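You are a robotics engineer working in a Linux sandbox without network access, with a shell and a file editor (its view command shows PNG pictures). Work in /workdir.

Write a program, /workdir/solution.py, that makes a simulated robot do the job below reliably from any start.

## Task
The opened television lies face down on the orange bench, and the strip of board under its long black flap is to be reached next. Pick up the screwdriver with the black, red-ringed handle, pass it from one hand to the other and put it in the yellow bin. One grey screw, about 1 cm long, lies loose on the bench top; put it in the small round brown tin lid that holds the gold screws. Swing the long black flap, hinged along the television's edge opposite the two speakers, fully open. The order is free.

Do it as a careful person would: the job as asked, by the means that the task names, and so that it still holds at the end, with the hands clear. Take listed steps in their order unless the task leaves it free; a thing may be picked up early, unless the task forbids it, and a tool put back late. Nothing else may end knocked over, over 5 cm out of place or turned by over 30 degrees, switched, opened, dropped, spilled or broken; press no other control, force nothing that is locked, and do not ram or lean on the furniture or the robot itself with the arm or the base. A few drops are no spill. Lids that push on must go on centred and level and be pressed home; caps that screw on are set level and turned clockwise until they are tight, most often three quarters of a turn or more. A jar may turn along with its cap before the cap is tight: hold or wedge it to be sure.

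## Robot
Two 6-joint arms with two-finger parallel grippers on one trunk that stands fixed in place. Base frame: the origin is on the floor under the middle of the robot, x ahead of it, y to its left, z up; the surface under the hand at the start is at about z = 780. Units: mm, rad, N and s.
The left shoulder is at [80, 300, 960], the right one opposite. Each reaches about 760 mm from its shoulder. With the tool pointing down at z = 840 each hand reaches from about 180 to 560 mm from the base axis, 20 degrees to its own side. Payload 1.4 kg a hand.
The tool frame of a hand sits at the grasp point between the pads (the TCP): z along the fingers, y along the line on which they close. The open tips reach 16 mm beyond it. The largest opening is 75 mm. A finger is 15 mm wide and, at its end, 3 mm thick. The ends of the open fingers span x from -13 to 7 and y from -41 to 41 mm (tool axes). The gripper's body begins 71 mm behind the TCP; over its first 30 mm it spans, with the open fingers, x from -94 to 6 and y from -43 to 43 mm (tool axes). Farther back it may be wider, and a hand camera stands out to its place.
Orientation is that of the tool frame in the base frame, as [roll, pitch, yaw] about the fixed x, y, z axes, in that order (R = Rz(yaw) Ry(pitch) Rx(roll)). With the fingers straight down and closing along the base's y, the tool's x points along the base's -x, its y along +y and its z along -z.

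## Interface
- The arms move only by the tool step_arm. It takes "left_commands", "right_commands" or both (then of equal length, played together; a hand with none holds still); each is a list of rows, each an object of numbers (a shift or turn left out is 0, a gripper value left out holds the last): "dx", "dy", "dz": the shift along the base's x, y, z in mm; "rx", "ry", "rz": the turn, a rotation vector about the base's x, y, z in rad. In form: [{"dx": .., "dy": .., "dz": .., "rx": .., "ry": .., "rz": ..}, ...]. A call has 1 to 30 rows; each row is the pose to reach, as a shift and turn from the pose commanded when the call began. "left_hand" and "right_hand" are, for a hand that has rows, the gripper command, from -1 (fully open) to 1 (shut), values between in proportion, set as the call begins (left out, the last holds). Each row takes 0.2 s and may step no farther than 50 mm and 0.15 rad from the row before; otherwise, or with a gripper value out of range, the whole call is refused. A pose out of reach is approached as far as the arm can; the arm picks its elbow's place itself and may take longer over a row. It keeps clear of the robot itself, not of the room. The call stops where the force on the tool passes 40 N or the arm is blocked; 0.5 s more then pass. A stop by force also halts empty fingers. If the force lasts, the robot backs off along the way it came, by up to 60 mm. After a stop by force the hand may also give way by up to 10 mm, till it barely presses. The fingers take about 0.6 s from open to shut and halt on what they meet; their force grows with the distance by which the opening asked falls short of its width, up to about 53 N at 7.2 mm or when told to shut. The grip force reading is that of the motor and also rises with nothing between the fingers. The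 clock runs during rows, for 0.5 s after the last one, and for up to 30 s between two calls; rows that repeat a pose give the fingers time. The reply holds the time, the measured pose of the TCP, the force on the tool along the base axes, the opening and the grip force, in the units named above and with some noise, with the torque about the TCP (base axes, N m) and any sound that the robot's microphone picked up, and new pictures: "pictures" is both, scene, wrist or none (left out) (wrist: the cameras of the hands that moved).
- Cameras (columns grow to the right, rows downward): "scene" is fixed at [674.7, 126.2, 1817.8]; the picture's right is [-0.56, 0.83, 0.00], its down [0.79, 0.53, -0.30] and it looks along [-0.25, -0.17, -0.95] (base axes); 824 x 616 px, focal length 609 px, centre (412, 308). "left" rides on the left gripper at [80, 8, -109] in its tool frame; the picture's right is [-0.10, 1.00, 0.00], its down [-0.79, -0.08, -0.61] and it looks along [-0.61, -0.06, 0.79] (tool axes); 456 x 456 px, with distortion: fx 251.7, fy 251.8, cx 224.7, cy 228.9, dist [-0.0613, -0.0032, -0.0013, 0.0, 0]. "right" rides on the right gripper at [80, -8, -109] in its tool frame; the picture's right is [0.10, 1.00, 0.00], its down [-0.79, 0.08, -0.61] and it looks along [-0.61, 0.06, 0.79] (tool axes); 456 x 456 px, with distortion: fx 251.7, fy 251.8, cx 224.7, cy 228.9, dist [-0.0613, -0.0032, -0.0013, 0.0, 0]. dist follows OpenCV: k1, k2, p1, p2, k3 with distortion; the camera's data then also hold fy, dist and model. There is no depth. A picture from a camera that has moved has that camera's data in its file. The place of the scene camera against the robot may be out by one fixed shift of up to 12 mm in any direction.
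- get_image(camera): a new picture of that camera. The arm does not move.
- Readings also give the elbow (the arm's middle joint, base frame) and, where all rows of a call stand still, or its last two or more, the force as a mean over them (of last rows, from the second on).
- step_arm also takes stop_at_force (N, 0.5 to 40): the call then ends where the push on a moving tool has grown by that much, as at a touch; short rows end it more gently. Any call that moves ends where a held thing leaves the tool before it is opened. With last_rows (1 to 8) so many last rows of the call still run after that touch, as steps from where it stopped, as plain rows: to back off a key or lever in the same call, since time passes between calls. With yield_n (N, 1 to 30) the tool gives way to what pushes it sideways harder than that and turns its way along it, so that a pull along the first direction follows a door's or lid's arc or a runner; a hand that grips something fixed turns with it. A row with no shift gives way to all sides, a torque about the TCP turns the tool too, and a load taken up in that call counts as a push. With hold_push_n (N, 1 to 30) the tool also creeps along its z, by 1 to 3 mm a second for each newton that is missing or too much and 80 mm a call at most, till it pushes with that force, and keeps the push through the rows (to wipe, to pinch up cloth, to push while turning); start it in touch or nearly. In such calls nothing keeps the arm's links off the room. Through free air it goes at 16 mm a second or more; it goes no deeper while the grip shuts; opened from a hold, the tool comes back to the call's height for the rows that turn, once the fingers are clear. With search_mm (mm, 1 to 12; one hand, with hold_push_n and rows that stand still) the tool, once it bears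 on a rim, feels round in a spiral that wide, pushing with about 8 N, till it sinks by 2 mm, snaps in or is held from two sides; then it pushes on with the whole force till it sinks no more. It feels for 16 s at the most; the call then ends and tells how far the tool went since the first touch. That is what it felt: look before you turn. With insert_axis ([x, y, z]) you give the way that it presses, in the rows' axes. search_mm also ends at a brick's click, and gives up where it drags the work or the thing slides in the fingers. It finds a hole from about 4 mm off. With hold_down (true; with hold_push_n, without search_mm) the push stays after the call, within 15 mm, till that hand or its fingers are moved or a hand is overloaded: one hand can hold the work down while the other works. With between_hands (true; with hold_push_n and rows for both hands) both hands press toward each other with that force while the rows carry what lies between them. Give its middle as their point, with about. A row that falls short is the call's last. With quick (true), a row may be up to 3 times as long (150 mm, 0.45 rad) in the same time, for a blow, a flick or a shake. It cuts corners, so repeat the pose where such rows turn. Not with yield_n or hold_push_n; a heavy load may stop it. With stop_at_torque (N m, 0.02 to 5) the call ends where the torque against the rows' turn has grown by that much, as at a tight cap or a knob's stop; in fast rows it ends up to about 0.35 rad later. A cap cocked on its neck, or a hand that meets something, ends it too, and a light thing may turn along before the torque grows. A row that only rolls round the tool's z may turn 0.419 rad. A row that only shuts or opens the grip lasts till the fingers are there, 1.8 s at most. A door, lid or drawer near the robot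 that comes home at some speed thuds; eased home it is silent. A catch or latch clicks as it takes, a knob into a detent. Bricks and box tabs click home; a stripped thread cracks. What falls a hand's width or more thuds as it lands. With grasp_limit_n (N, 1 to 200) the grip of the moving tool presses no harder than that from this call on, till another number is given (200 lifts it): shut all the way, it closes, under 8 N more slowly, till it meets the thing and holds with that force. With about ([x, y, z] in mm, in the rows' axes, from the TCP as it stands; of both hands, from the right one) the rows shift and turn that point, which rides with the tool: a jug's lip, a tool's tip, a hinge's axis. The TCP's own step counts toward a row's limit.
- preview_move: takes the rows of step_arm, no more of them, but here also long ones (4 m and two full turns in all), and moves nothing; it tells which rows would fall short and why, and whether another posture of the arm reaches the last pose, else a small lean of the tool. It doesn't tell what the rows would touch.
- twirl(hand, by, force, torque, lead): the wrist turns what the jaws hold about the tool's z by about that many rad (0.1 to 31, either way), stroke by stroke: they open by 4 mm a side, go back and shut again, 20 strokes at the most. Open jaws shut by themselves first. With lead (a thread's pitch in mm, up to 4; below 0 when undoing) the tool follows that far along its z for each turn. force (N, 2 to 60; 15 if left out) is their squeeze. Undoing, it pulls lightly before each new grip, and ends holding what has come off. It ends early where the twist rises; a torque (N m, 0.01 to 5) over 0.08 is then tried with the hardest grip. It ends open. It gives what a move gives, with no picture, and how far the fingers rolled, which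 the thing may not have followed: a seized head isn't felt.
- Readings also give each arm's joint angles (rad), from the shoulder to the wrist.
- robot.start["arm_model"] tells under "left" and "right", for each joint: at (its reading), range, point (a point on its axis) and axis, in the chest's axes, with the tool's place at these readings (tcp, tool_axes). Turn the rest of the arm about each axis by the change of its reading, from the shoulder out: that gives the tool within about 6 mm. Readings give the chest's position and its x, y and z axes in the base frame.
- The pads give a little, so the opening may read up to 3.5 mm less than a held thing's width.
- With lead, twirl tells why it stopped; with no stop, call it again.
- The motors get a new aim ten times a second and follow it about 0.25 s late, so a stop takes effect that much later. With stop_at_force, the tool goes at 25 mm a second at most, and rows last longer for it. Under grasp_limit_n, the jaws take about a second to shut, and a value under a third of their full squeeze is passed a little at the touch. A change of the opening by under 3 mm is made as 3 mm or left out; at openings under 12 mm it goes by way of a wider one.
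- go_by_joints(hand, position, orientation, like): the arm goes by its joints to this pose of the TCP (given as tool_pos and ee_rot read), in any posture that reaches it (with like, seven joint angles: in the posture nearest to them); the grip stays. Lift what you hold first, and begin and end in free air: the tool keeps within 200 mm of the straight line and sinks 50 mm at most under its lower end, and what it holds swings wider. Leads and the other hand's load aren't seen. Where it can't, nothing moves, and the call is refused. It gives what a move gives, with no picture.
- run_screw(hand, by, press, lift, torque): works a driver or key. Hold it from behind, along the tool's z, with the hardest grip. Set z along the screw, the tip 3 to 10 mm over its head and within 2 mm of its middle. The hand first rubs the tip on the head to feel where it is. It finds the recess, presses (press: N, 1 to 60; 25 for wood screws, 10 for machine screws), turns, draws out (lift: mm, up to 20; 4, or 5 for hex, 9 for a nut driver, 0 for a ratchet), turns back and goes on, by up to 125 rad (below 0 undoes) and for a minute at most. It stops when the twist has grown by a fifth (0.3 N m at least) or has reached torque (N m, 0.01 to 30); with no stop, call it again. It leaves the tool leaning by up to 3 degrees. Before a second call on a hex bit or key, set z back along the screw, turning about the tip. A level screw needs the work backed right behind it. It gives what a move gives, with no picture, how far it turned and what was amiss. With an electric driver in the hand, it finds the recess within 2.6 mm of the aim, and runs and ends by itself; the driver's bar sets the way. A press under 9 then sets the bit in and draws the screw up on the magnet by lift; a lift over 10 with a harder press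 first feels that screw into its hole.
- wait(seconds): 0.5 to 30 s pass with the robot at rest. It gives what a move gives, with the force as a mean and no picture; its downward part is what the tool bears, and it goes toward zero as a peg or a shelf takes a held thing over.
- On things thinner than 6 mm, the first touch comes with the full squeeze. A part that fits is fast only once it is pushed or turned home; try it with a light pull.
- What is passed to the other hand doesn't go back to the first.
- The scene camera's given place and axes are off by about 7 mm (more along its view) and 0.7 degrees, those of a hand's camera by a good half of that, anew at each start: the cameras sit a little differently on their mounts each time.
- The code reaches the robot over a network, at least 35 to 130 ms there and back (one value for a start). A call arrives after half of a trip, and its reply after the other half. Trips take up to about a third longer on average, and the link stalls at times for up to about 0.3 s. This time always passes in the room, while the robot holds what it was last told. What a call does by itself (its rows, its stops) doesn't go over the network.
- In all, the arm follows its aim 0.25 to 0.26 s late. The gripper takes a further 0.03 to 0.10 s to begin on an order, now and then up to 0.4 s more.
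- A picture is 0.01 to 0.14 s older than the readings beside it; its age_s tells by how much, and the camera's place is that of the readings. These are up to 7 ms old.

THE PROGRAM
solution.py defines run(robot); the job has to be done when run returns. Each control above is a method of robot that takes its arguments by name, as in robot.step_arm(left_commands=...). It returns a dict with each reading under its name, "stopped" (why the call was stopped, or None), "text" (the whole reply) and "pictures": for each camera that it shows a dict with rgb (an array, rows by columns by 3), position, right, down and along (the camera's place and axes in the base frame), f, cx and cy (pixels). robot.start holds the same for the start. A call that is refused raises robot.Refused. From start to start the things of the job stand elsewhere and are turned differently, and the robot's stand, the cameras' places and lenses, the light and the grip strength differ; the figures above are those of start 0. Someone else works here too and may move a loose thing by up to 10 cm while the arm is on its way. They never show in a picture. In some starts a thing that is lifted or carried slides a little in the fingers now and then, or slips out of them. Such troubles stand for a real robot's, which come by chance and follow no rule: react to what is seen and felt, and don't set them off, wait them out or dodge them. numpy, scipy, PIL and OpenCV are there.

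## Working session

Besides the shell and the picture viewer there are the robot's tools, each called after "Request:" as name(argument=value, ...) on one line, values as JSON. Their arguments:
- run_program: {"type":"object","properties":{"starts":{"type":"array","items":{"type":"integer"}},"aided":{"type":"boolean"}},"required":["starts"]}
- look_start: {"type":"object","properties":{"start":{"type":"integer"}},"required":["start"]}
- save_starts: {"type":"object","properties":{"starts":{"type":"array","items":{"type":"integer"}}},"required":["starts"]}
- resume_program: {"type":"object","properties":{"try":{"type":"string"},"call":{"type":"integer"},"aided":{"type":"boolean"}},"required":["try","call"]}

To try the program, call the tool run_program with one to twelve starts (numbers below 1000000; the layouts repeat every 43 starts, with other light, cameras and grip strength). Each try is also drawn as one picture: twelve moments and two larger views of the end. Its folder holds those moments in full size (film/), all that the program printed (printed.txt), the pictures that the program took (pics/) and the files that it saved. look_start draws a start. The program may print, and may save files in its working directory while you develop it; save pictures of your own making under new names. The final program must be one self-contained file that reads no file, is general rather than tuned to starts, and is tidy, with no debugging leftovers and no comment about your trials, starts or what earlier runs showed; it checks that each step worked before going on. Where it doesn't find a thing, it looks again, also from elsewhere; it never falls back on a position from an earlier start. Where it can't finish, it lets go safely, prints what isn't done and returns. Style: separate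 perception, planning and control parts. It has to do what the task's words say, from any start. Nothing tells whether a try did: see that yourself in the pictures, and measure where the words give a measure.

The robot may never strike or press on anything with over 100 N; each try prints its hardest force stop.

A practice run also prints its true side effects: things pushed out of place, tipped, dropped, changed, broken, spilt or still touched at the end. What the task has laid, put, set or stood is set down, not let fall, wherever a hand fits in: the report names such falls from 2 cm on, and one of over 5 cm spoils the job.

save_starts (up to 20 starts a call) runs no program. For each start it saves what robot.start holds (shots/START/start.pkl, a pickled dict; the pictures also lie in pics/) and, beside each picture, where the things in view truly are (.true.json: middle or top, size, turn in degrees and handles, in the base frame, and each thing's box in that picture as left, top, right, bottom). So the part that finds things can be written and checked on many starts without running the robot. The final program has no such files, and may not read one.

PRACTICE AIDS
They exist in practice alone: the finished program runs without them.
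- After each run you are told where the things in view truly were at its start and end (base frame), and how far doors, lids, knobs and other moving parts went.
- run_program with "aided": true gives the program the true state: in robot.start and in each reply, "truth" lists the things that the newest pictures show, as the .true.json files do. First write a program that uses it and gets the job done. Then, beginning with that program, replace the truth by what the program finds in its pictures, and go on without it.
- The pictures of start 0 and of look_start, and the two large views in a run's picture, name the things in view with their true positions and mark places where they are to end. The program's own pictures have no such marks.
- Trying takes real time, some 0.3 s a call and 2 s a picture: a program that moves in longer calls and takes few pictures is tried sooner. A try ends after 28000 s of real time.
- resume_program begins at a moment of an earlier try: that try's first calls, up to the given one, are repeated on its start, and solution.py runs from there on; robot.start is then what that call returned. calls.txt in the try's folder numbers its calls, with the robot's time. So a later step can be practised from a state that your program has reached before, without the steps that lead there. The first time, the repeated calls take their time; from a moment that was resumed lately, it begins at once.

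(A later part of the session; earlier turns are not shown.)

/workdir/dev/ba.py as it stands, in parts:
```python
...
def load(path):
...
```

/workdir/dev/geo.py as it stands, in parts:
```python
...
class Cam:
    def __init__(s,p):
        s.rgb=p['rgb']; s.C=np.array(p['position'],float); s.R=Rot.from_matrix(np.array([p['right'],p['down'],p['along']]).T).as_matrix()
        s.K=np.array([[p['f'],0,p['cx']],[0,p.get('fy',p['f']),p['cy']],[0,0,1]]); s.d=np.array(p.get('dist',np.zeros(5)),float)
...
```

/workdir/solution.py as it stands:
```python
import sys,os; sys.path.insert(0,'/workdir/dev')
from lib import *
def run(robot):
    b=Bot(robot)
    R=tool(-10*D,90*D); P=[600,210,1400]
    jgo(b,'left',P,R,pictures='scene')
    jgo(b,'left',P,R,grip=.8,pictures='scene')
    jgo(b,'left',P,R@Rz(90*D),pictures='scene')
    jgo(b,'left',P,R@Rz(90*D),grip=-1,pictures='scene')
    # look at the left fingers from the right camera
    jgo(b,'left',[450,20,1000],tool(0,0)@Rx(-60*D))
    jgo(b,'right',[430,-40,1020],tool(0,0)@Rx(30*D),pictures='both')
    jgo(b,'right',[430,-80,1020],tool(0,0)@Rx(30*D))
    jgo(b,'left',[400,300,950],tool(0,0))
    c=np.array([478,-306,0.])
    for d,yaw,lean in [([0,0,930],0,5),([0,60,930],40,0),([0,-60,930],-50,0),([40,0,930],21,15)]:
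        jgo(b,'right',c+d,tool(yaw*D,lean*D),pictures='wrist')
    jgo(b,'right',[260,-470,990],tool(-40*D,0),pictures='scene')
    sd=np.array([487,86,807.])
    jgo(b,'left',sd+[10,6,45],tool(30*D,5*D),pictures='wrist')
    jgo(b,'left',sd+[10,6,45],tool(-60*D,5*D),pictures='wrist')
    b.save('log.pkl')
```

View /workdir/v/m.png

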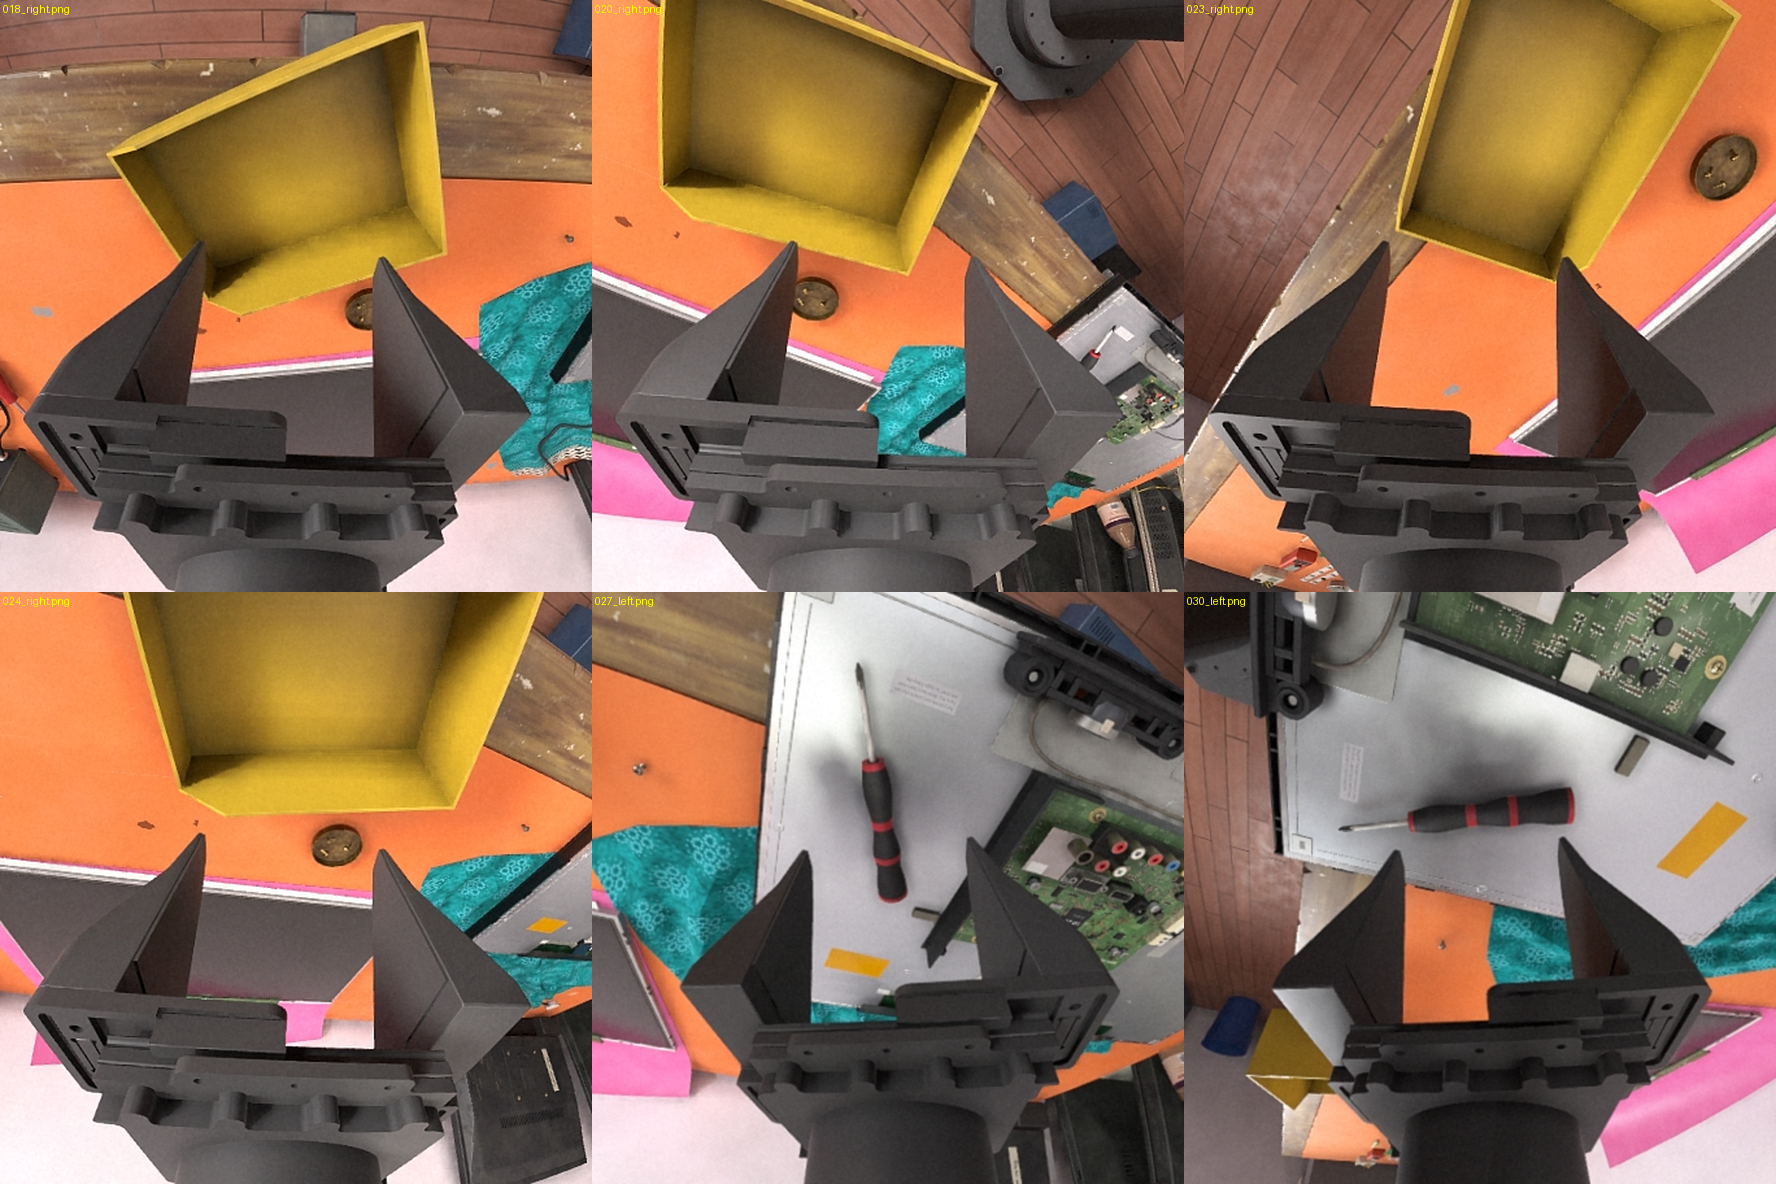

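```bash
cd /workdir; mkdir -p src; cat > src/a_geometry.py <<'E'
"""Television bench job for a two-armed robot.

The grey screw goes into the tin lid, the screwdriver goes from the left hand to the right and
into the yellow bin, and the television's flap is swung open.

The arms' readings are some degrees off, so each picture is registered to a map of the bench.
That gives the true pose of the hand that took it, and every grasp is steered by such pictures.

Parts: geometry, perception, planning, control, job. Units: mm, rad, N.
"""
from dataclasses import dataclass, field, replace
from itertools import product

import cv2
import numpy as np
from scipy import ndimage, optimize, sparse
from scipy.spatial import cKDTree
from scipy.spatial.transform import Rotation

# =================================================================================================
# Geometry
# =================================================================================================

DEG = np.pi / 180
X_AXIS, Y_AXIS, UP = np.eye(3)
BENCH_Z = 780.0
FULL_OPENING = 75.0
TIP = np.array([0.0, 0.0, 16.0])        # middle of the fingers' ends, in the tool frame
TIP_HALF_WIDTH = 6.5


def unit(vector):
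    return np.asarray(vector, float) / np.linalg.norm(vector)


def rotation(vector):
    return cv2.Rodrigues(np.asarray(vector, float))[0]


def rotation_vector(matrix):
    return cv2.Rodrigues(matrix)[0].ravel()


def heading(yaw):
    return np.array([np.cos(yaw), np.sin(yaw), 0.0])


def yaw_of(vector):
    return float(np.arctan2(vector[1], vector[0]))


def wrapped(angle):
    return (angle + np.pi) % (2 * np.pi) - np.pi


def grid(*axes):
    """All combinations of the given coordinates, one point a row."""
    return np.stack(np.meshgrid(*axes, indexing="ij"), -1).reshape(-1, len(axes)).astype(float)


def hand_axes(yaw, lean=0.0, tilt=0.0):
    """Tool axes of a hand that points down, with its camera on the side away from `yaw`.

    The fingers lean towards `yaw` by `lean` and to the left of it by `tilt`.
    """
    return (rotation(UP * yaw) @ rotation(X_AXIS * tilt) @ rotation(-Y_AXIS * lean)
            @ np.diag([-1.0, 1.0, -1.0]))


@dataclass(frozen=True)
class Pose:
    p: np.ndarray
    R: np.ndarray

    @staticmethod
    def flat(position, yaw):
        return Pose(np.array(position, float), rotation(UP * yaw))

    @staticmethod
    def of_tip(tip, axes):
        """The tool pose that has the fingers' ends at `tip`."""
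        return Pose(tip - axes @ TIP, axes)

    def __matmul__(self, other):
        return Pose(self.apply(other.p), self.R @ other.R)

    def apply(self, points):
        return np.asarray(points, float) @ self.R.T + self.p

    def local(self, points):
        return (np.asarray(points, float) - self.p) @ self.R

    def inverse(self):
        return Pose(-self.p @ self.R, self.R.T)

    def shifted(self, shift):
        return Pose(self.p + shift, self.R)

    def towards(self, other, share):
        turn = rotation_vector(other.R @ self.R.T)
        return Pose(self.p + share * (other.p - self.p), rotation(share * turn) @ self.R)

    @property
    def tip(self):
        return self.apply(TIP)

    @property
    def yaw(self):
        return yaw_of(self.R[:, 0])


class Chain:
    """Kinematics of one arm."""

    JOINTS = [0, 1, 3, 4, 5, 6]
    LIMIT_MARGIN = 0.05
    LEAST_ELBOW_BEND = 0.45
    TURN_WEIGHT = 200.0

    def __init__(self, start, side):
        model = start["arm_model"][side]
        chest = Pose(np.array(start["chest position"]), np.array(start["chest axes"]).T)
        self.home = np.array(model["at"])[self.JOINTS]
        low, high = np.array(model["range"])[self.JOINTS].T
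        self.low, self.high = low + self.LIMIT_MARGIN, high - self.LIMIT_MARGIN
        self.low[2] = self.LEAST_ELBOW_BEND
        self.points = chest.apply(np.array(model["point"])[self.JOINTS])
        self.axes = np.array([unit(chest.R @ a) for a in np.array(model["axis"])[self.JOINTS]])
        axes = Rotation.from_matrix(chest.R @ np.array(model["tool_axes"]).T).as_matrix()
        self.tool = Pose(chest.apply(model["tcp"]), axes)

    def _links(self, q):
        link, axes, points = Pose(np.zeros(3), np.eye(3)), [], []
        for axis, point, angle in zip(self.axes, self.points, q - self.home):
            axes.append(link.R @ axis)
            points.append(link.apply(point))
            turn = rotation(axis * angle)
            link = link @ Pose(point - turn @ point, turn)
        return link @ self.tool, np.array(axes), np.array(points)

    def pose(self, q):
        return self._links(q)[0]

    def jacobian(self, q, point=None):
        """Shift of `point` (else of the TCP) and turn of the tool for each joint."""
        tool, axes, points = self._links(q)
        arms = (tool.p if point is None else point) - points
        return np.vstack([np.cross(axes, arms).T, axes.T])

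    def azimuth(self, point):
        """The direction in which the arm reaches out to `point`."""
        return yaw_of(np.asarray(point) - self.points[0])

    def solve(self, goal, seed=None, error=0.0):
        """Joint readings for the tool pose `goal`, or None; true angles = readings + error."""
        q = np.array(self.home if seed is None else seed)
        weights = np.repeat([1.0, self.TURN_WEIGHT], 3)
        for _ in range(40):
            tool = self.pose(q + error)
            miss = weights * np.r_[goal.p - tool.p, rotation_vector(goal.R @ tool.R.T)]
            if np.linalg.norm(miss) < 0.02:
                return q
            J = weights[:, None] * self.jacobian(q + error)
            step = np.linalg.solve(J.T @ J + 20 * np.eye(6), J.T @ miss)
            step *= min(1.0, 0.4 / np.abs(step).max())
            q, before = np.clip(q + step, self.low, self.high), q
            if np.abs(q - before).max() < 1e-5:
                break
        return None

    def slack(self, q):
        """How far the tightest joint is from its limit."""
        return float(np.minimum(q - self.low, self.high - q).min())


# Sections of a finger from its end to its root: tool z, least tool x, thickness.
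FINGER_SECTIONS = np.array([[16, -6.5, 2.5], [-13, -35, 9], [-31, -55, 17], [-43, -75, 25],
                            [-49, -98, 26], [-66, -98, 27]])


def hand_pieces(opening):
    """Corners of the convex pieces of a hand, in the tool frame: fingers, body, motor."""
    pieces = []
    for side in (-1, 1):
        rings = [grid([back, TIP_HALF_WIDTH], side * (opening / 2 + np.array([0, thick])), [z])
                 for z, back, thick in FINGER_SECTIONS]
        pieces += [np.vstack(pair) for pair in zip(rings, rings[1:])]
    half_span = opening / 2 + 27
    pieces.append(grid([-98, 6], [-half_span, half_span], [-70, -58]))
    pieces.append(grid([-96, 6], [-46, 46], [-88, -66]))
    pieces.append(grid([-96, -14], [-30, 30], [-140, -88]))
    return pieces
E
cat > src/b_camera.py <<'E'


# =================================================================================================
# Perception: cameras and the map
# =================================================================================================

@dataclass(frozen=True)
class Area:
    """A raster over the base frame's x (rows) and y (columns)."""
    x0: float
    x1: float
    y0: float
    y1: float
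    step: float

    @staticmethod
    def around(point, reach, step):
        return Area(point[0] - reach, point[0] + reach, point[1] - reach, point[1] + reach, step)

    def points(self, z):
        x, y = np.meshgrid(np.arange(self.x0, self.x1, self.step),
                           np.arange(self.y0, self.y1, self.step), indexing="ij")
        return np.stack([x, y, np.full_like(x, z)], -1)

    def point(self, row, column, z):
        return np.stack(np.broadcast_arrays(self.x0 + row * self.step,
                                            self.y0 + column * self.step, z), -1).astype(float)


WORKSPACE = Area(230, 830, -660, 640, 1.0)


class View:
    """One picture with its lens and the best known pose of its camera."""

    def __init__(self, camera, picture):
        self.camera = camera
        self.rgb = np.ascontiguousarray(picture["rgb"], dtype=np.uint8)
        axes = np.array([picture["right"], picture["down"], picture["along"]]).T
        self.pose = Pose(np.array(picture["position"], float),
                         Rotation.from_matrix(axes).as_matrix())
        self.focal = np.array([picture["f"], picture.get("fy", picture["f"])], float)
        self.centre = np.array([picture["cx"], picture["cy"]], float)
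        self.distortion = np.array(picture.get("dist", np.zeros(5)), float)
        self.free = np.ones(self.rgb.shape[:2], np.uint8)       # 0 where the own hand is seen

    def project(self, points):
        """Pixels of base-frame points; those far outside the field of view land off the picture."""
        local = self.pose.local(points)
        depth = np.maximum(local[..., 2], 1e-3)
        x, y = local[..., 0] / depth, local[..., 1] / depth
        k1, k2, p1, p2, k3 = self.distortion
        r2 = np.minimum(x * x + y * y, 2.5)
        gain = 1 + r2 * (k1 + r2 * (k2 + r2 * k3))
        bent = np.stack([x * gain + 2 * p1 * x * y + p2 * (r2 + 2 * x * x),
                         y * gain + 2 * p2 * x * y + p1 * (r2 + 2 * y * y)], -1)
        return np.clip(bent * self.focal + self.centre, -1e4, 1e4)

    def slopes(self, pixels):
        """x/z and y/z, in the camera's axes, of the rays through these pixels."""
        lens = np.array([[self.focal[0], 0, self.centre[0]], [0, self.focal[1], self.centre[1]],
                         [0, 0, 1]])
        pixels = np.asarray(pixels, float).reshape(-1, 1, 2)
        return cv2.undistortPoints(pixels, lens, self.distortion).reshape(-1, 2)

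    def rays(self, pixels):
        slopes = self.slopes(pixels)
        return np.c_[slopes, np.ones(len(slopes))] @ self.pose.R.T

    def on_plane(self, pixels, z):
        rays = self.rays(pixels)
        return self.pose.p + rays * ((z - self.pose.p[2]) / rays[:, 2])[:, None]

    def sample(self, image, points, outside=0.0):
        """Values of `image`, which lies over this picture, at a 2-D array of base-frame points."""
        pixels = self.project(points).astype(np.float32)
        return cv2.remap(image, pixels, None, cv2.INTER_LINEAR, borderValue=(outside,) * 4)

    def pixel_size(self, points):
        return np.linalg.norm(np.asarray(points) - self.pose.p, axis=-1) / self.focal[0]

    def outline(self, pieces, margin=0):
        """Mask of the pixels that convex pieces (corners in the base frame) cover."""
        mask = np.zeros(self.rgb.shape[:2], np.uint8)
        for corners in pieces:
            a, b = np.triu_indices(len(corners), 1)
            between = [corners[a] + share * (corners[b] - corners[a]) for share in (0.33, 0.67)]
            points = np.vstack([corners] + between)
            points = points[self.pose.local(points)[:, 2] > 10]
            if len(points) > 2:
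                cv2.fillConvexPoly(mask, cv2.convexHull(self.project(points).astype(np.int32)), 1)
        return cv2.dilate(mask, disc(margin)) if margin else mask


def disc(radius):
    return cv2.getStructuringElement(cv2.MORPH_ELLIPSE, (2 * int(radius) + 1,) * 2)


def blurred(image, sigma):
    return cv2.GaussianBlur(image, (0, 0), sigma)


def ramp(value, low, high):
    return np.clip((value - low) / (high - low), 0, 1)


def hsv(rgb, sigma=0.7):
    """Hue (degrees, -180 to 180), saturation and value (0 to 1)."""
    hue, saturation, value = cv2.split(cv2.cvtColor(blurred(rgb.astype(np.float32) / 255, sigma),
                                                    cv2.COLOR_RGB2HSV))
    return (hue + 180) % 360 - 180, saturation, value


def bench_coloured(rgb):
    """Orange paint and bare wood."""
    hue, saturation, value = hsv(rgb, 1.0)
    yellow = (hue > 38) & (saturation > 0.6)
    return (hue > 6) & (hue < 50) & (saturation > 0.17) & (value > 0.15) & ~yellow


@dataclass(frozen=True)
class Posture:
    """An arm's joint readings, and the history that decides where in its play each joint is."""
    q: np.ndarray
    flank: np.ndarray = field(default_factory=lambda: np.zeros(6))
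    travel: np.ndarray = field(default_factory=lambda: np.zeros(6))

    def moved_to(self, q):
        change = q - self.q
        return Posture(q, np.clip(self.flank + change / 0.005, -1, 1), self.travel + abs(change))


class Features:
    """Key points of a view, found in the picture as it looks from straight above."""

    HEIGHT = BENCH_Z + 5
    HAND_RANGE = 430

    def __init__(self, view):
        area = WORKSPACE
        if view.camera != "scene":
            x, y = view.pose.p[:2]
            reach = self.HAND_RANGE
            area = Area(max(area.x0, x - reach), min(area.x1, x + reach),
                        max(area.y0, y - reach), min(area.y1, y + reach), 0.8)
        plane = area.points(self.HEIGHT)
        usable = view.sample(view.free, plane)
        if view.camera != "scene":
            usable[np.linalg.norm(plane - view.pose.p, axis=-1) > self.HAND_RANGE] = 0
        left, top, width, height = cv2.boundingRect(usable)
        self.places, self.descriptors = np.zeros((0, 3)), np.zeros((0, 128), np.float32)
        if min(width, height) > 30:
            window = np.s_[top:top + height, left:left + width]
            grey = view.sample(cv2.cvtColor(view.rgb, cv2.COLOR_RGB2GRAY), plane[window])
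            mask = cv2.erode(usable[window], disc(6), borderValue=0)
            keys, found = cv2.SIFT_create(2500, contrastThreshold=0.012).detectAndCompute(grey, mask)
            if keys:
                columns, rows = np.array([key.pt for key in keys]).T - 0.25
                self.places = area.point(rows + top, columns + left, self.HEIGHT)
                self.descriptors = np.sqrt(found / found.sum(1, keepdims=True))
        self.landmarks = np.full(len(self.places), -1)
        self.slopes, self.on_bench = np.zeros((0, 2)), np.zeros(0, bool)
        if len(self.places):
            self.slopes = view.slopes(view.project(self.places))
            share = blurred(bench_coloured(view.rgb).astype(np.float32), 7)
            self.on_bench = view.sample(share, self.places[None])[0] > 0.8

    def matches(self, other, gate):
        """Index pairs of alike points that lie on one of up to two common planes."""
        if min(len(self.places), len(other.places)) < 12:
            return np.zeros((0, 2), int)
        mine, theirs = self.places[:, :2], other.places[:, :2]
        likeness = self.descriptors @ other.descriptors.T
        for axis in (0, 1):
            likeness[abs(mine[:, None, axis] - theirs[None, :, axis]) > gate] = 0
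        i, j = np.arange(len(mine)), likeness.argmax(1)
        pairs = np.c_[i, j][(likeness.argmax(0)[j] == i) & (likeness[i, j] > 0.88)]
        kept = [pairs[:0]]
        for _ in range(2):
            if len(pairs) < 12:
                break
            warp, inliers = cv2.findHomography(mine[pairs[:, 0]], theirs[pairs[:, 1]],
                                               cv2.RANSAC, 2.5)
            if warp is None or inliers.sum() < 12:
                break
            inliers = inliers.ravel() > 0
            kept.append(pairs[inliers])
            pairs = pairs[~inliers]
        return np.vstack(kept)


class Map:
    """Landmarks and camera poses, adjusted together.

    Each view has six unknowns: the errors of its arm's joint readings, or the shift and turn of
    the scene camera. Their prior ties the views of one arm together, so that the same model also
    predicts the error for postures from which no picture was taken.
    """

    OFFSET = np.array([0.6, 0.5, 0.6, 2.5, 2.5, 3.5]) * DEG      # fixed for a run
    PLAY = np.array([0.15, 0.2, 0.2, 0.2, 0.4, 0.2]) * DEG       # follows the last motion
    DRIFT = np.array([0.12, 0.15, 0.15, 0.2, 0.3, 0.2]) * DEG    # wanders as the joint travels
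    DRIFT_TRAVEL = 0.15
    JITTER = 0.04 * DEG
    SCENE_ERROR = np.array([9, 9, 12, 0.6 * DEG, 0.6 * DEG, 0.6 * DEG])
    PIXEL_NOISE = 0.5
    PAIRS_PER_VIEW = 5
    MATCHES_PER_PAIR = 90

    def __init__(self, chains):
        self.chains = chains
        self.mounts = {}
        self.views = []
        self.landmarks = np.zeros((0, 3))
        self.on_bench = np.zeros(0, bool)
        self.random = np.random.default_rng(0)

    def _covariance(self, a, b):
        """For each joint, the covariance of its reading errors at two lists of postures."""
        flank_a, flank_b = (np.array([p.flank for p in ps]).T for ps in (a, b))
        travel_a, travel_b = (np.array([p.travel for p in ps]).T for ps in (a, b))
        apart = abs(travel_a[:, :, None] - travel_b[:, None])
        offset, play, drift = (s[:, None, None] ** 2 for s in (self.OFFSET, self.PLAY, self.DRIFT))
        return (offset + play * flank_a[:, :, None] * flank_b[:, None]
                + drift * np.exp(-apart / self.DRIFT_TRAVEL))

    def _information(self, views):
        postures = [view.posture for view in views]
        return np.linalg.inv(self._covariance(postures, postures)
                             + self.JITTER ** 2 * np.eye(len(views)))

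    def views_of(self, camera):
        return [view for view in self.views if view.camera == camera]

    def joint_error(self, side, posture):
        """True minus read joint angles that are to be expected in this posture."""
        views = self.views_of(side)
        if not views:
            return np.zeros(6)
        link = self._covariance([posture], [view.posture for view in views])[:, 0]
        errors = np.array([view.error for view in views]).T
        return np.einsum("jn,jnm,jm->j", link, self._information(views), errors)

    def _place(self, view):
        """Sets the view's pose from its error; returns how the pose changes with the error."""
        if view.camera == "scene":
            view.pose = Pose(view.given.p + view.error[:3], rotation(view.error[3:]) @ view.given.R)
            return np.eye(6)
        chain, q = self.chains[view.camera], view.posture.q + view.error
        view.tool = chain.pose(q)
        view.pose = view.tool @ self.mounts[view.camera]
        return chain.jacobian(q, view.pose.p)

    def add_scene(self, view):
        """The scene camera is fixed: only its first picture enters the map."""
        known = self.views_of("scene")
        if known:
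            view.pose = known[0].pose
        else:
            view.given, view.error = view.pose, np.zeros(6)
            self._register(view)
        return view

    def add_hand(self, view, posture, opening, load=()):
        """Registers a hand camera's picture; `load` are the convex pieces of what the hand holds."""
        view.posture, view.opening = posture, opening
        view.error = self.joint_error(view.camera, posture)
        self._place(view)
        pieces = hand_pieces(opening) + list(load)
        view.free = 1 - view.outline([view.tool.apply(piece) for piece in pieces], 9)
        self._register(view)
        return view

    def _register(self, view):
        view.features = new = Features(view)
        gate = 35 if len(self.views_of(view.camera)) > 1 else 70
        for other in self._neighbours(view):
            old = other.features
            pairs = self.random.permutation(new.matches(old, gate))
            pairs = pairs[new.landmarks[pairs[:, 0]] < 0]
            order = np.argsort(-1 * (old.landmarks[pairs[:, 1]] >= 0) - old.on_bench[pairs[:, 1]],
                               kind="stable")
            mine, theirs = pairs[order][:self.MATCHES_PER_PAIR].T
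            fresh = theirs[old.landmarks[theirs] < 0]
            old.landmarks[fresh] = len(self.landmarks) + np.arange(len(fresh))
            self.landmarks = np.vstack([self.landmarks, old.places[fresh]])
            self.on_bench = np.r_[self.on_bench, old.on_bench[fresh]]
            new.landmarks[mine] = old.landmarks[theirs]
        self.views.append(view)
        self.adjust()

    def _neighbours(self, view):
        """Earlier views that show much the same, the scene camera's among them."""
        places = view.features.places
        if not len(places):
            return []
        hands = [other for other in self.views
                 if other.camera != "scene" and len(other.features.places)]
        tree = cKDTree(places)
        shared = [np.isfinite(tree.query(other.features.places, distance_upper_bound=12)[0]).sum()
                  / (150 + np.linalg.norm(other.pose.p - view.pose.p)) for other in hands]
        best = [hands[k] for k in np.argsort(shared)[::-1][:self.PAIRS_PER_VIEW]]
        return self.views_of("scene") + best

    def adjust(self):
        """Robust Gauss-Newton over all view errors and landmarks."""
        if not len(self.landmarks):
            return
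        seen = [view.features.landmarks >= 0 for view in self.views]
        owner = np.concatenate([np.full(s.sum(), k) for k, s in enumerate(seen)])
        mark = np.concatenate([v.features.landmarks[s] for v, s in zip(self.views, seen)])
        slopes = np.vstack([v.features.slopes[s] for v, s in zip(self.views, seen)])
        prior = self._prior()
        for tolerance in (30, 8, 3, 1.5, 1.5):
            self._step(owner, mark, slopes, prior, np.where(owner == len(seen) - 1, tolerance,
                                                            min(tolerance, 3)))
        for view in self.views:
            self._place(view)
            known = view.features.landmarks >= 0
            rays = np.c_[view.features.slopes, np.ones(len(known))] @ view.pose.R.T
            reach = (Features.HEIGHT - view.pose.p[2]) / rays[:, 2]
            view.features.places = view.pose.p + rays * reach[:, None]

    def _prior(self):
        prior = np.zeros((len(self.views), 6, len(self.views), 6))
        for camera in {view.camera for view in self.views}:
            index = [k for k, view in enumerate(self.views) if view.camera == camera]
            blocks = (self.SCENE_ERROR[:, None, None] ** -2.0 if camera == "scene"
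                      else self._information(self.views_of(camera)))
            for joint, block in enumerate(blocks):
                prior[:, joint, :, joint][np.ix_(index, index)] = block
        return prior.reshape(6 * len(self.views), -1)

    def _step(self, owner, mark, slopes, prior, tolerance):
        motion = np.array([self._place(view) for view in self.views])[owner]
        axes = np.array([view.pose.R for view in self.views])[owner]
        scale = np.array([view.focal[0] for view in self.views])[owner] / self.PIXEL_NOISE
        arm = self.landmarks[mark] - np.array([view.pose.p for view in self.views])[owner]
        local = np.einsum("ni,nij->nj", arm, axes)
        depth = np.maximum(local[:, 2:], 20)
        miss = (local[:, :2] / depth - slopes) * scale[:, None]
        weight = 1 / np.sqrt(1 + (miss ** 2).sum(1) / tolerance ** 2)
        by_point = (axes[:, :, :2] - axes[:, :, 2:] * (local[:, :2] / depth)[:, None]).swapaxes(1, 2)
        by_point = by_point * (scale * weight / depth[:, 0])[:, None, None]
        by_view = np.concatenate([-by_point, np.cross(by_point, arm[:, None])], 2) @ motion
        miss = (miss * weight[:, None]).ravel()

        rows, count = np.arange(len(mark) + 1), len(self.landmarks)
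        A = sparse.bsr_array((by_view, owner, rows), shape=(len(miss), len(prior))).tocsr()
        B = sparse.bsr_array((by_point, mark, rows), shape=(len(miss), 3 * count)).tocsr()
        height = self.landmarks[:, 2] - np.where(self.on_bench, BENCH_Z, BENCH_Z + 15)
        stiffness = np.where(self.on_bench, 1 / (0.3 ** 2 + height ** 2 / 4), 1 / 20 ** 2)
        blocks = np.zeros((count, 3, 3)) + 1e-6 * np.eye(3)
        np.add.at(blocks, mark, by_point.swapaxes(1, 2) @ by_point)
        blocks[:, 2, 2] += stiffness
        pull = B.T @ miss + np.outer(stiffness * height, UP).ravel()
        inverse = sparse.bsr_array((np.linalg.inv(blocks), np.arange(count), np.arange(count + 1)))
        coupling = A.T @ B
        reduced = coupling @ inverse.tocsr()
        errors = np.concatenate([view.error for view in self.views])
        step = -np.linalg.solve((A.T @ A - reduced @ coupling.T).toarray() + prior,
                                A.T @ miss + prior @ errors - reduced @ pull)
        self.landmarks = self.landmarks - (inverse @ (pull + coupling.T @ step)).reshape(-1, 3)
        for view, change in zip(self.views, step.reshape(-1, 6)):
            view.error = view.error + change
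E
cat > src/e_control.py <<'E'


# =================================================================================================
# Control
# =================================================================================================

class Trouble(Exception):
    """A step that did not work out."""


class Halted(Trouble):
    """The robot ended a move by itself."""


class Arm:
    """Moves one arm to true poses, against its joints' friction and reading errors."""

    FRICTION = np.array([4, 13, 10, 7, 3, 5]) * 1e-3     # how far each joint trails its command
    STILL = 0.0006                                       # joint changes below this are left out
    MOST_ROWS = 30

    def __init__(self, rig, side):
        self.rig, self.side = rig, side
        self.chain = rig.map.chains[side]
        self.posture = Posture(self.chain.home)
        self.sense()
        self.command = self.posture.q
        self.friction, self.sag = self.FRICTION.copy(), np.zeros(6)
        self.load = []

    def reading(self, name):
        return self.rig.readings[f"{self.side}_{name}"]

    def read_pose(self):
        return Pose(np.array(self.reading("tool_pos"), float),
                    Rotation.from_euler("xyz", self.reading("ee_rot")).as_matrix())

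    def sense(self):
        q = np.array(self.reading("joint angles"))[Chain.JOINTS]
        tool, read = self.chain.pose(q), self.read_pose()
        miss = np.r_[read.p - tool.p, rotation_vector(read.R @ tool.R.T)]
        weights = np.repeat([1 / 0.1, 1 / 0.0005], 3)
        J = weights[:, None] * self.chain.jacobian(q)
        q = q + np.linalg.solve(J.T @ J + np.eye(6) / 0.001 ** 2, J.T @ (weights * miss))
        self.posture = self.posture.moved_to(q)

    @property
    def opening(self):
        return float(self.reading("opening"))

    @property
    def force(self):
        readings = self.rig.readings
        return np.array(readings.get(f"{self.side}_mean force", self.reading("contact_force")))

    @property
    def error(self):
        return self.rig.map.joint_error(self.side, self.posture)

    @property
    def pose(self):
        return self.chain.pose(self.posture.q + self.error)

    def solve(self, goal, seed=None):
        """Joint readings that put the tool truly at `goal`, or None."""
        return self.chain.solve(goal, self.posture.q if seed is None else seed, self.error)

    def _play(self, commands, **options):
        """Sends joint commands as rows."""
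        for first in range(0, len(commands), self.MOST_ROWS):
            part = commands[first:first + self.MOST_ROWS]
            origin, rows = self.chain.pose(self.command), []
            for pose in map(self.chain.pose, part):
                change = np.r_[pose.p - origin.p, rotation_vector(pose.R @ origin.R.T)]
                rows.append(dict(zip(("dx", "dy", "dz", "rx", "ry", "rz"), map(float, change))))
            reply = self.rig.call("step_arm", **{f"{self.side}_commands": rows}, **options)
            self.command = part[-1]
            reasons = [reply["stopped"]] + [f"{key}: {reply[key]}" for key in reply if "reach" in key]
            if any(reasons):
                self.command = self.posture.q + self.sag
                raise Halted("; ".join(filter(None, reasons)))

    def follow(self, goals, speed=120.0, learn=True):
        """Moves through true poses, at about `speed` mm/s, on lines in joint space."""
        corners, posture = [self.posture.q], self.posture
        for goal in goals:
            q = self.solve(goal, posture.q)
            if q is not None:
                error = self.rig.map.joint_error(self.side, posture.moved_to(q))
                q = self.chain.solve(goal, q, error)
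            if q is None:
                raise Trouble(f"the {self.side} hand cannot reach {np.round(goal.p)}")
            posture = posture.moved_to(q)
            corners.append(q)
        self.follow_joints(np.array(corners), speed, learn)

    def follow_joints(self, corners, speed, learn=True):
        poses = [self.chain.pose(q) for q in corners]
        lengths = [max(np.linalg.norm(b.p - a.p), 260 * np.linalg.norm(rotation_vector(b.R @ a.R.T)),
                       260 * abs(change).max(), 1e-6)
                   for a, b, change in zip(poses, poses[1:], np.diff(corners, axis=0))]
        way = np.r_[0, np.cumsum(lengths)]
        count = int(np.ceil(way[-1] / (0.2 * speed)))
        steps = np.ones(count) if count < 2 else np.r_[0.5, np.ones(count - 1), 0.4, 0.15]
        stations = np.cumsum(steps) / steps.sum() * way[-1]
        path = np.array([np.interp(stations, way, joint) for joint in corners.T]).T

        lead, anchor, sense = self.command - self.posture.q, self.posture.q, np.zeros(6)
        commands = []
        for q in path:
            moves = abs(q - anchor) > self.STILL
            sense = np.where(moves, np.sign(q - anchor), sense)
            anchor = np.where(moves, q, anchor)
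            lead = np.where(moves, self.sag + sense * self.friction, lead)
            commands.append(q + lead)
        self._play(commands + commands[-1:])
        if learn:
            short = np.clip((corners[-1] - self.posture.q) * abs(sense), -0.02, 0.02)
            self.sag = self.sag + 0.4 * short
            self.friction = np.clip(self.friction + 0.2 * sense * short,
                                    0.3 * self.FRICTION, 2.5 * self.FRICTION)

    def line(self, goal, speed=60.0, learn=True):
        start = self.pose
        count = int(np.linalg.norm(goal.p - start.p) / 25) + 1
        self.follow([start.towards(goal, (k + 1) / count) for k in range(count)], speed, learn)

    def settle(self, goal, tolerance=1.0, tries=4):
        """Corrects the last millimetres by the readings."""
        for _ in range(tries):
            if np.linalg.norm(self.pose.tip - goal.tip) < tolerance:
                return
            self.line(goal, 40)

    def grip(self, opening, rows=4, **options):
        command = float(np.clip(1 - 2 * opening / FULL_OPENING, -1, 1))
        self._play([self.command] * rows, **{f"{self.side}_hand": command}, **options)

    def look(self):
        picture = self.rig.call("get_image", camera=self.side)["pictures"][self.side]
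        view = View(self.side, picture)
        return self.rig.map.add_hand(view, self.posture, self.opening, self.load)


class Rig:
    """The robot's two arms, its readings and its map."""

    def __init__(self, robot):
        self.robot = robot
        self.readings = dict(robot.start)
        self.map = Map({side: Chain(robot.start, side) for side in ("left", "right")})
        self.left, self.right = self.arms = Arm(self, "left"), Arm(self, "right")
        for arm in self.arms:
            camera = View(arm.side, robot.start["pictures"][arm.side]).pose
            self.map.mounts[arm.side] = arm.read_pose().inverse() @ camera

    def call(self, control, **arguments):
        try:
            reply = getattr(self.robot, control)(**arguments)
        except self.robot.Refused as refusal:
            raise Trouble(f"{control} was refused: {refusal}") from refusal
        if "t" in reply:
            self.readings = dict(reply)
            for arm in self.arms:
                arm.sense()
        return reply

    def look(self):
        picture = self.call("get_image", camera="scene")["pictures"]["scene"]
        return self.map.add_scene(View("scene", picture))
E
cat > dev/rec.py <<'E'
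import pickle, time, traceback
class Rec:
    "records every call, for offline replay"
    def __init__(s,robot):
        s._r=robot; s.start=robot.start; s.Refused=robot.Refused; s.log=[]
    def __getattr__(s,n):
        f=getattr(s._r,n)
        def g(**k):
            o=f(**k); s.log.append((n,k,o)); return o
        return g
    def save(s): pickle.dump((s.start,s.log),open('log.pkl','wb'))
class Replay:
    class Refused(Exception): pass
    class End(BaseException): pass
    def __init__(s,path):
        s.start,s.log=pickle.load(open(path,'rb')); s.i=0
    def __getattr__(s,n):
        def g(**k):
            if s.i>=len(s.log): raise s.End()
            m,kk,o=s.log[s.i]
            if m!=n: print('replay diverged at',s.i,n,m); raise s.End()
            s.i+=1; return o
        return g
E
cat > dev/build.sh <<'E'
#!/bin/bash
# usage: build.sh [extra files appended after src]
cd /workdir; cat src/*.py > dev/core.py; cat dev/core.py "$@" > solution.py; python3 -m py_compile solution.py
E
chmod +x dev/build.sh
cat > dev/x_survey.py <<'E'

import sys,time; sys.path.insert(0,'/workdir/dev')
from rec import Rec
np.set_printoptions(precision=2,suppress=True,linewidth=170)
def survey(robot,out):
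    rig=Rig(robot); L,R=rig.arms; out.append(rig)
    def go(arm,P,yaw,lean=0,look=True):
        for l in range(lean,50,5):
            g=Pose(np.array(P,float),hand_axes(yaw*DEG,l*DEG)); q=arm.solve(g)
            if q is not None and arm.chain.slack(q)>.08: break
        arm.follow([g]); e=arm.pose.tip-g.tip
        if look:
            p=arm.pose; t=time.process_time(); v=arm.look()
            print(arm.side,P,'track',e,'pred',v.tool.tip-p.tip,rotation_vector(v.tool.R@p.R.T)/DEG,'n',(v.features.landmarks>=0).sum(),'%.1fs'%(time.process_time()-t))
    for a,s in((L,1),(R,-1)):
        a.line(a.pose.shifted(UP*40),100); go(a,[260,470*s,990],40*s,look=False)
    rig.look()
    for P,yaw in [([400,-380,920],-10),([400,-270,920],0),([400,-160,920],15),([410,-50,920],25),([500,-50,920],25),([510,-160,920],15),([510,-270,920],0),([510,-380,920],-10)]:
        go(R,P,yaw)
    go(R,[260,-470,990],-40,look=False)
    for P,yaw,lean in [([450,250,920],0,0),([440,60,900],10,0),([470,40,880],30,0),([540,150,900],-10,10),([600,280,890],5,20),([600,330,870],-45,15)]:
        go(L,P,yaw,lean)
    for a in rig.arms: print(a.friction*1e3,a.sag*1e3,a.error/DEG)
    return rig
def run(robot):
    r=Rec(robot)
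    try: survey(r,[])
    finally: r.save()
E
dev/build.sh dev/x_survey.py
```

```text
(no output)
```

Request:
run_program(starts=[1])

```text
start 1: the program ran to its end; ended at 58 s after 34 calls; force stops 0; side effects: none; picture: runs/007_start1/film.png
truly, at the start (base frame, mm): black cross-head screwdriver middle [487.0, -14.0, 807.0], turned -150.0 degrees; salvage bin middle [514.0, -390.0, 817.0], turned -22.0 degrees; spare screw middle [426.0, -234.0, 784.0], turned -177.0 degrees; tin lid middle [621.0, -243.0, 784.0], turned 77.0 degrees; source board cover middle [688.0, 211.0, 808.0], turned to -0.0 degrees (shut 0.0, open 130.0); left speaker middle [377.0, 304.0, 813.0], turned -85.0 degrees; left speaker lead middle [414.0, 262.0, 806.0]; key lead middle [438.0, 246.0, 802.0]; speaker lead plug middle [446.0, 235.0, 808.0], turned 170.0 degrees; backlight lead middle [459.0, 367.0, 801.0]; key lead plug middle [484.0, 239.0, 808.0], turned 169.0 degrees; tape over the leads middle [495.0, 270.0, 800.0], its own corners [[460.0, 254.0, 799.0], [534.0, 270.0, 799.0], [531.0, 286.0, 799.0], [456.0, 270.0, 799.0]], 100% lying open; tape on the bracket middle [400.0, 192.0, 801.0], its own corners [[388.0, 231.0, 801.0], [395.0, 151.0, 801.0], [413.0, 153.0, 801.0], [405.0, 233.0, 801.0]], 100% lying open; board screw middle [437.0, 188.0, 804.0], turned -85.0 degrees; backlight lead plug middle [505.0, 241.0, 808.0], turned 170.0 degrees; right speaker lead middle [427.0, 182.0, 803.0]
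truly, at the end (base frame, mm): black cross-head screwdriver middle [487.0, -14.0, 807.0], turned -150.0 degrees; salvage bin middle [514.0, -390.0, 817.0], turned -22.0 degrees; spare screw middle [426.0, -234.0, 784.0], turned -177.0 degrees; tin lid middle [621.0, -243.0, 784.0], turned 77.0 degrees; source board cover middle [688.0, 211.0, 808.0], turned to -0.0 degrees (shut 0.0, open 130.0); tape over the leads middle [495.0, 270.0, 800.0], its own corners [[460.0, 254.0, 799.0], [534.0, 270.0, 799.0], [531.0, 286.0, 799.0], [456.0, 270.0, 799.0]], 100% lying open; backlight lead plug middle [505.0, 241.0, 808.0], turned 170.0 degrees; board screw middle [556.0, 205.0, 805.0], turned -85.0 degrees; key lead plug middle [484.0, 239.0, 808.0], turned 169.0 degrees; opened television middle [540.0, 203.0, 801.0], turned -85.0 degrees; backlight lead middle [459.0, 367.0, 801.0]; ribbon strand middle [617.0, 183.0, 802.0]; ribbon strand middle [616.0, 179.0, 802.0]; tape on the backlight lead middle [470.0, 400.0, 799.0], its own corners [[438.0, 381.0, 799.0], [506.0, 403.0, 799.0], [501.0, 419.0, 799.0], [433.0, 397.0, 799.0]], 100% lying open; ribbon strand middle [614.0, 175.0, 802.0]; television bezel middle [533.0, 202.0, 789.0], turned -85.0 degrees
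truly, parts that move: source board cover turns from 0 (shut) to 130 (open) degrees: -0 at the start, -0 to -0 on the way, -0 at the end
right [400, -380, 920] track [-1.28 -0.01 -0.68] pred [15.19  2.52 -1.5 ] [ 2.11 -3.8   4.07] n 27 0.3s
right [400, -270, 920] track [-2.05  0.61 -1.33] pred [ 1.14 -0.    0.32] [ 0.05 -0.29  0.03] n 102 0.5s
right [400, -160, 920] track [-0.58 -1.1  -0.85] pred [-0.2  -2.8   0.49] [-0.11  0.17  0.27] n 181 0.5s
right [410, -50, 920] track [-0.17  0.52  0.22] pred [-0.25 -0.48 -0.18] [-0.11  0.1  -0.09] n 158 0.5s
right [500, -50, 920] track [ 1.52 -2.23  0.46] pred [-0.48  1.19  0.27] [-0.   -0.04  0.23] n 197 0.7s
right [510, -160, 920] track [ 2.74  1.55 -3.06] pred [ 0.41 -0.42  0.11] [-0.29 -0.13 -0.03] n 272 0.5s
right [510, -270, 920] track [-1.54 -0.97  1.17] pred [ 0.45 -0.01  0.86] [ 0.13 -0.13  0.14] n 329 0.5s
right [510, -380, 920] track [-0.76 -0.12  1.72] pred [0.31 0.49 0.28] [ 0.2  -0.11 -0.02] n 275 0.4s
left [450, 250, 920] track [-1.22 -0.48 -1.41] pred [ 7.66  8.05 -3.56] [ 2.74 -1.62 -0.78] n 48 0.6s
left [440, 60, 900] track [-0.57  0.47 -0.61] pred [-0.46 -0.57  5.79] [-0.24 -0.29  0.14] n 168 0.8s
left [470, 40, 880] track [ 1.34 -1.51  1.34] pred [-0.89 -1.22 -0.22] [-0.21  0.19 -0.13] n 276 0.9s
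left [540, 150, 900] track [3.29 0.91 5.18] pred [-0.85 -2.59 -1.14] [ 0.04  0.09 -0.25] n 200 0.7s
left [600, 280, 890] track [-0.67  0.46 -4.23] pred [-0.28 -1.31 -0.42] [-0.25  0.13 -0.23] n 125 0.4s
left [600, 330, 870] track [-0.74 -0.16  0.16] pred [ 1.04 -0.68  0.64] [-0.17 -0.21  0.01] n 62 0.4s
[ 3.74 11.82  7.87  2.19  4.18  4.08] [-0.98  1.34  1.73  0.26 -1.58 -0.49] [ 0.58  0.19 -0.65 -1.07  2.49 -0.36]
[ 4.75 10.07  3.    3.66  1.48  2.75] [ 0.89  1.42  0.18 -1.58 -2.38  0.88] [-0.17  0.12 -0.74 -2.66 -2.73 -4.69]
```

```bash
cd /workdir; sed -i 's/^            print(arm.side,P/            if 0: print(arm.side,P/; s/^    for a in rig.arms: print/    if 0: print/' dev/x_survey.py; dev/build.sh dev/x_survey.py
```

```text
(no output)
```

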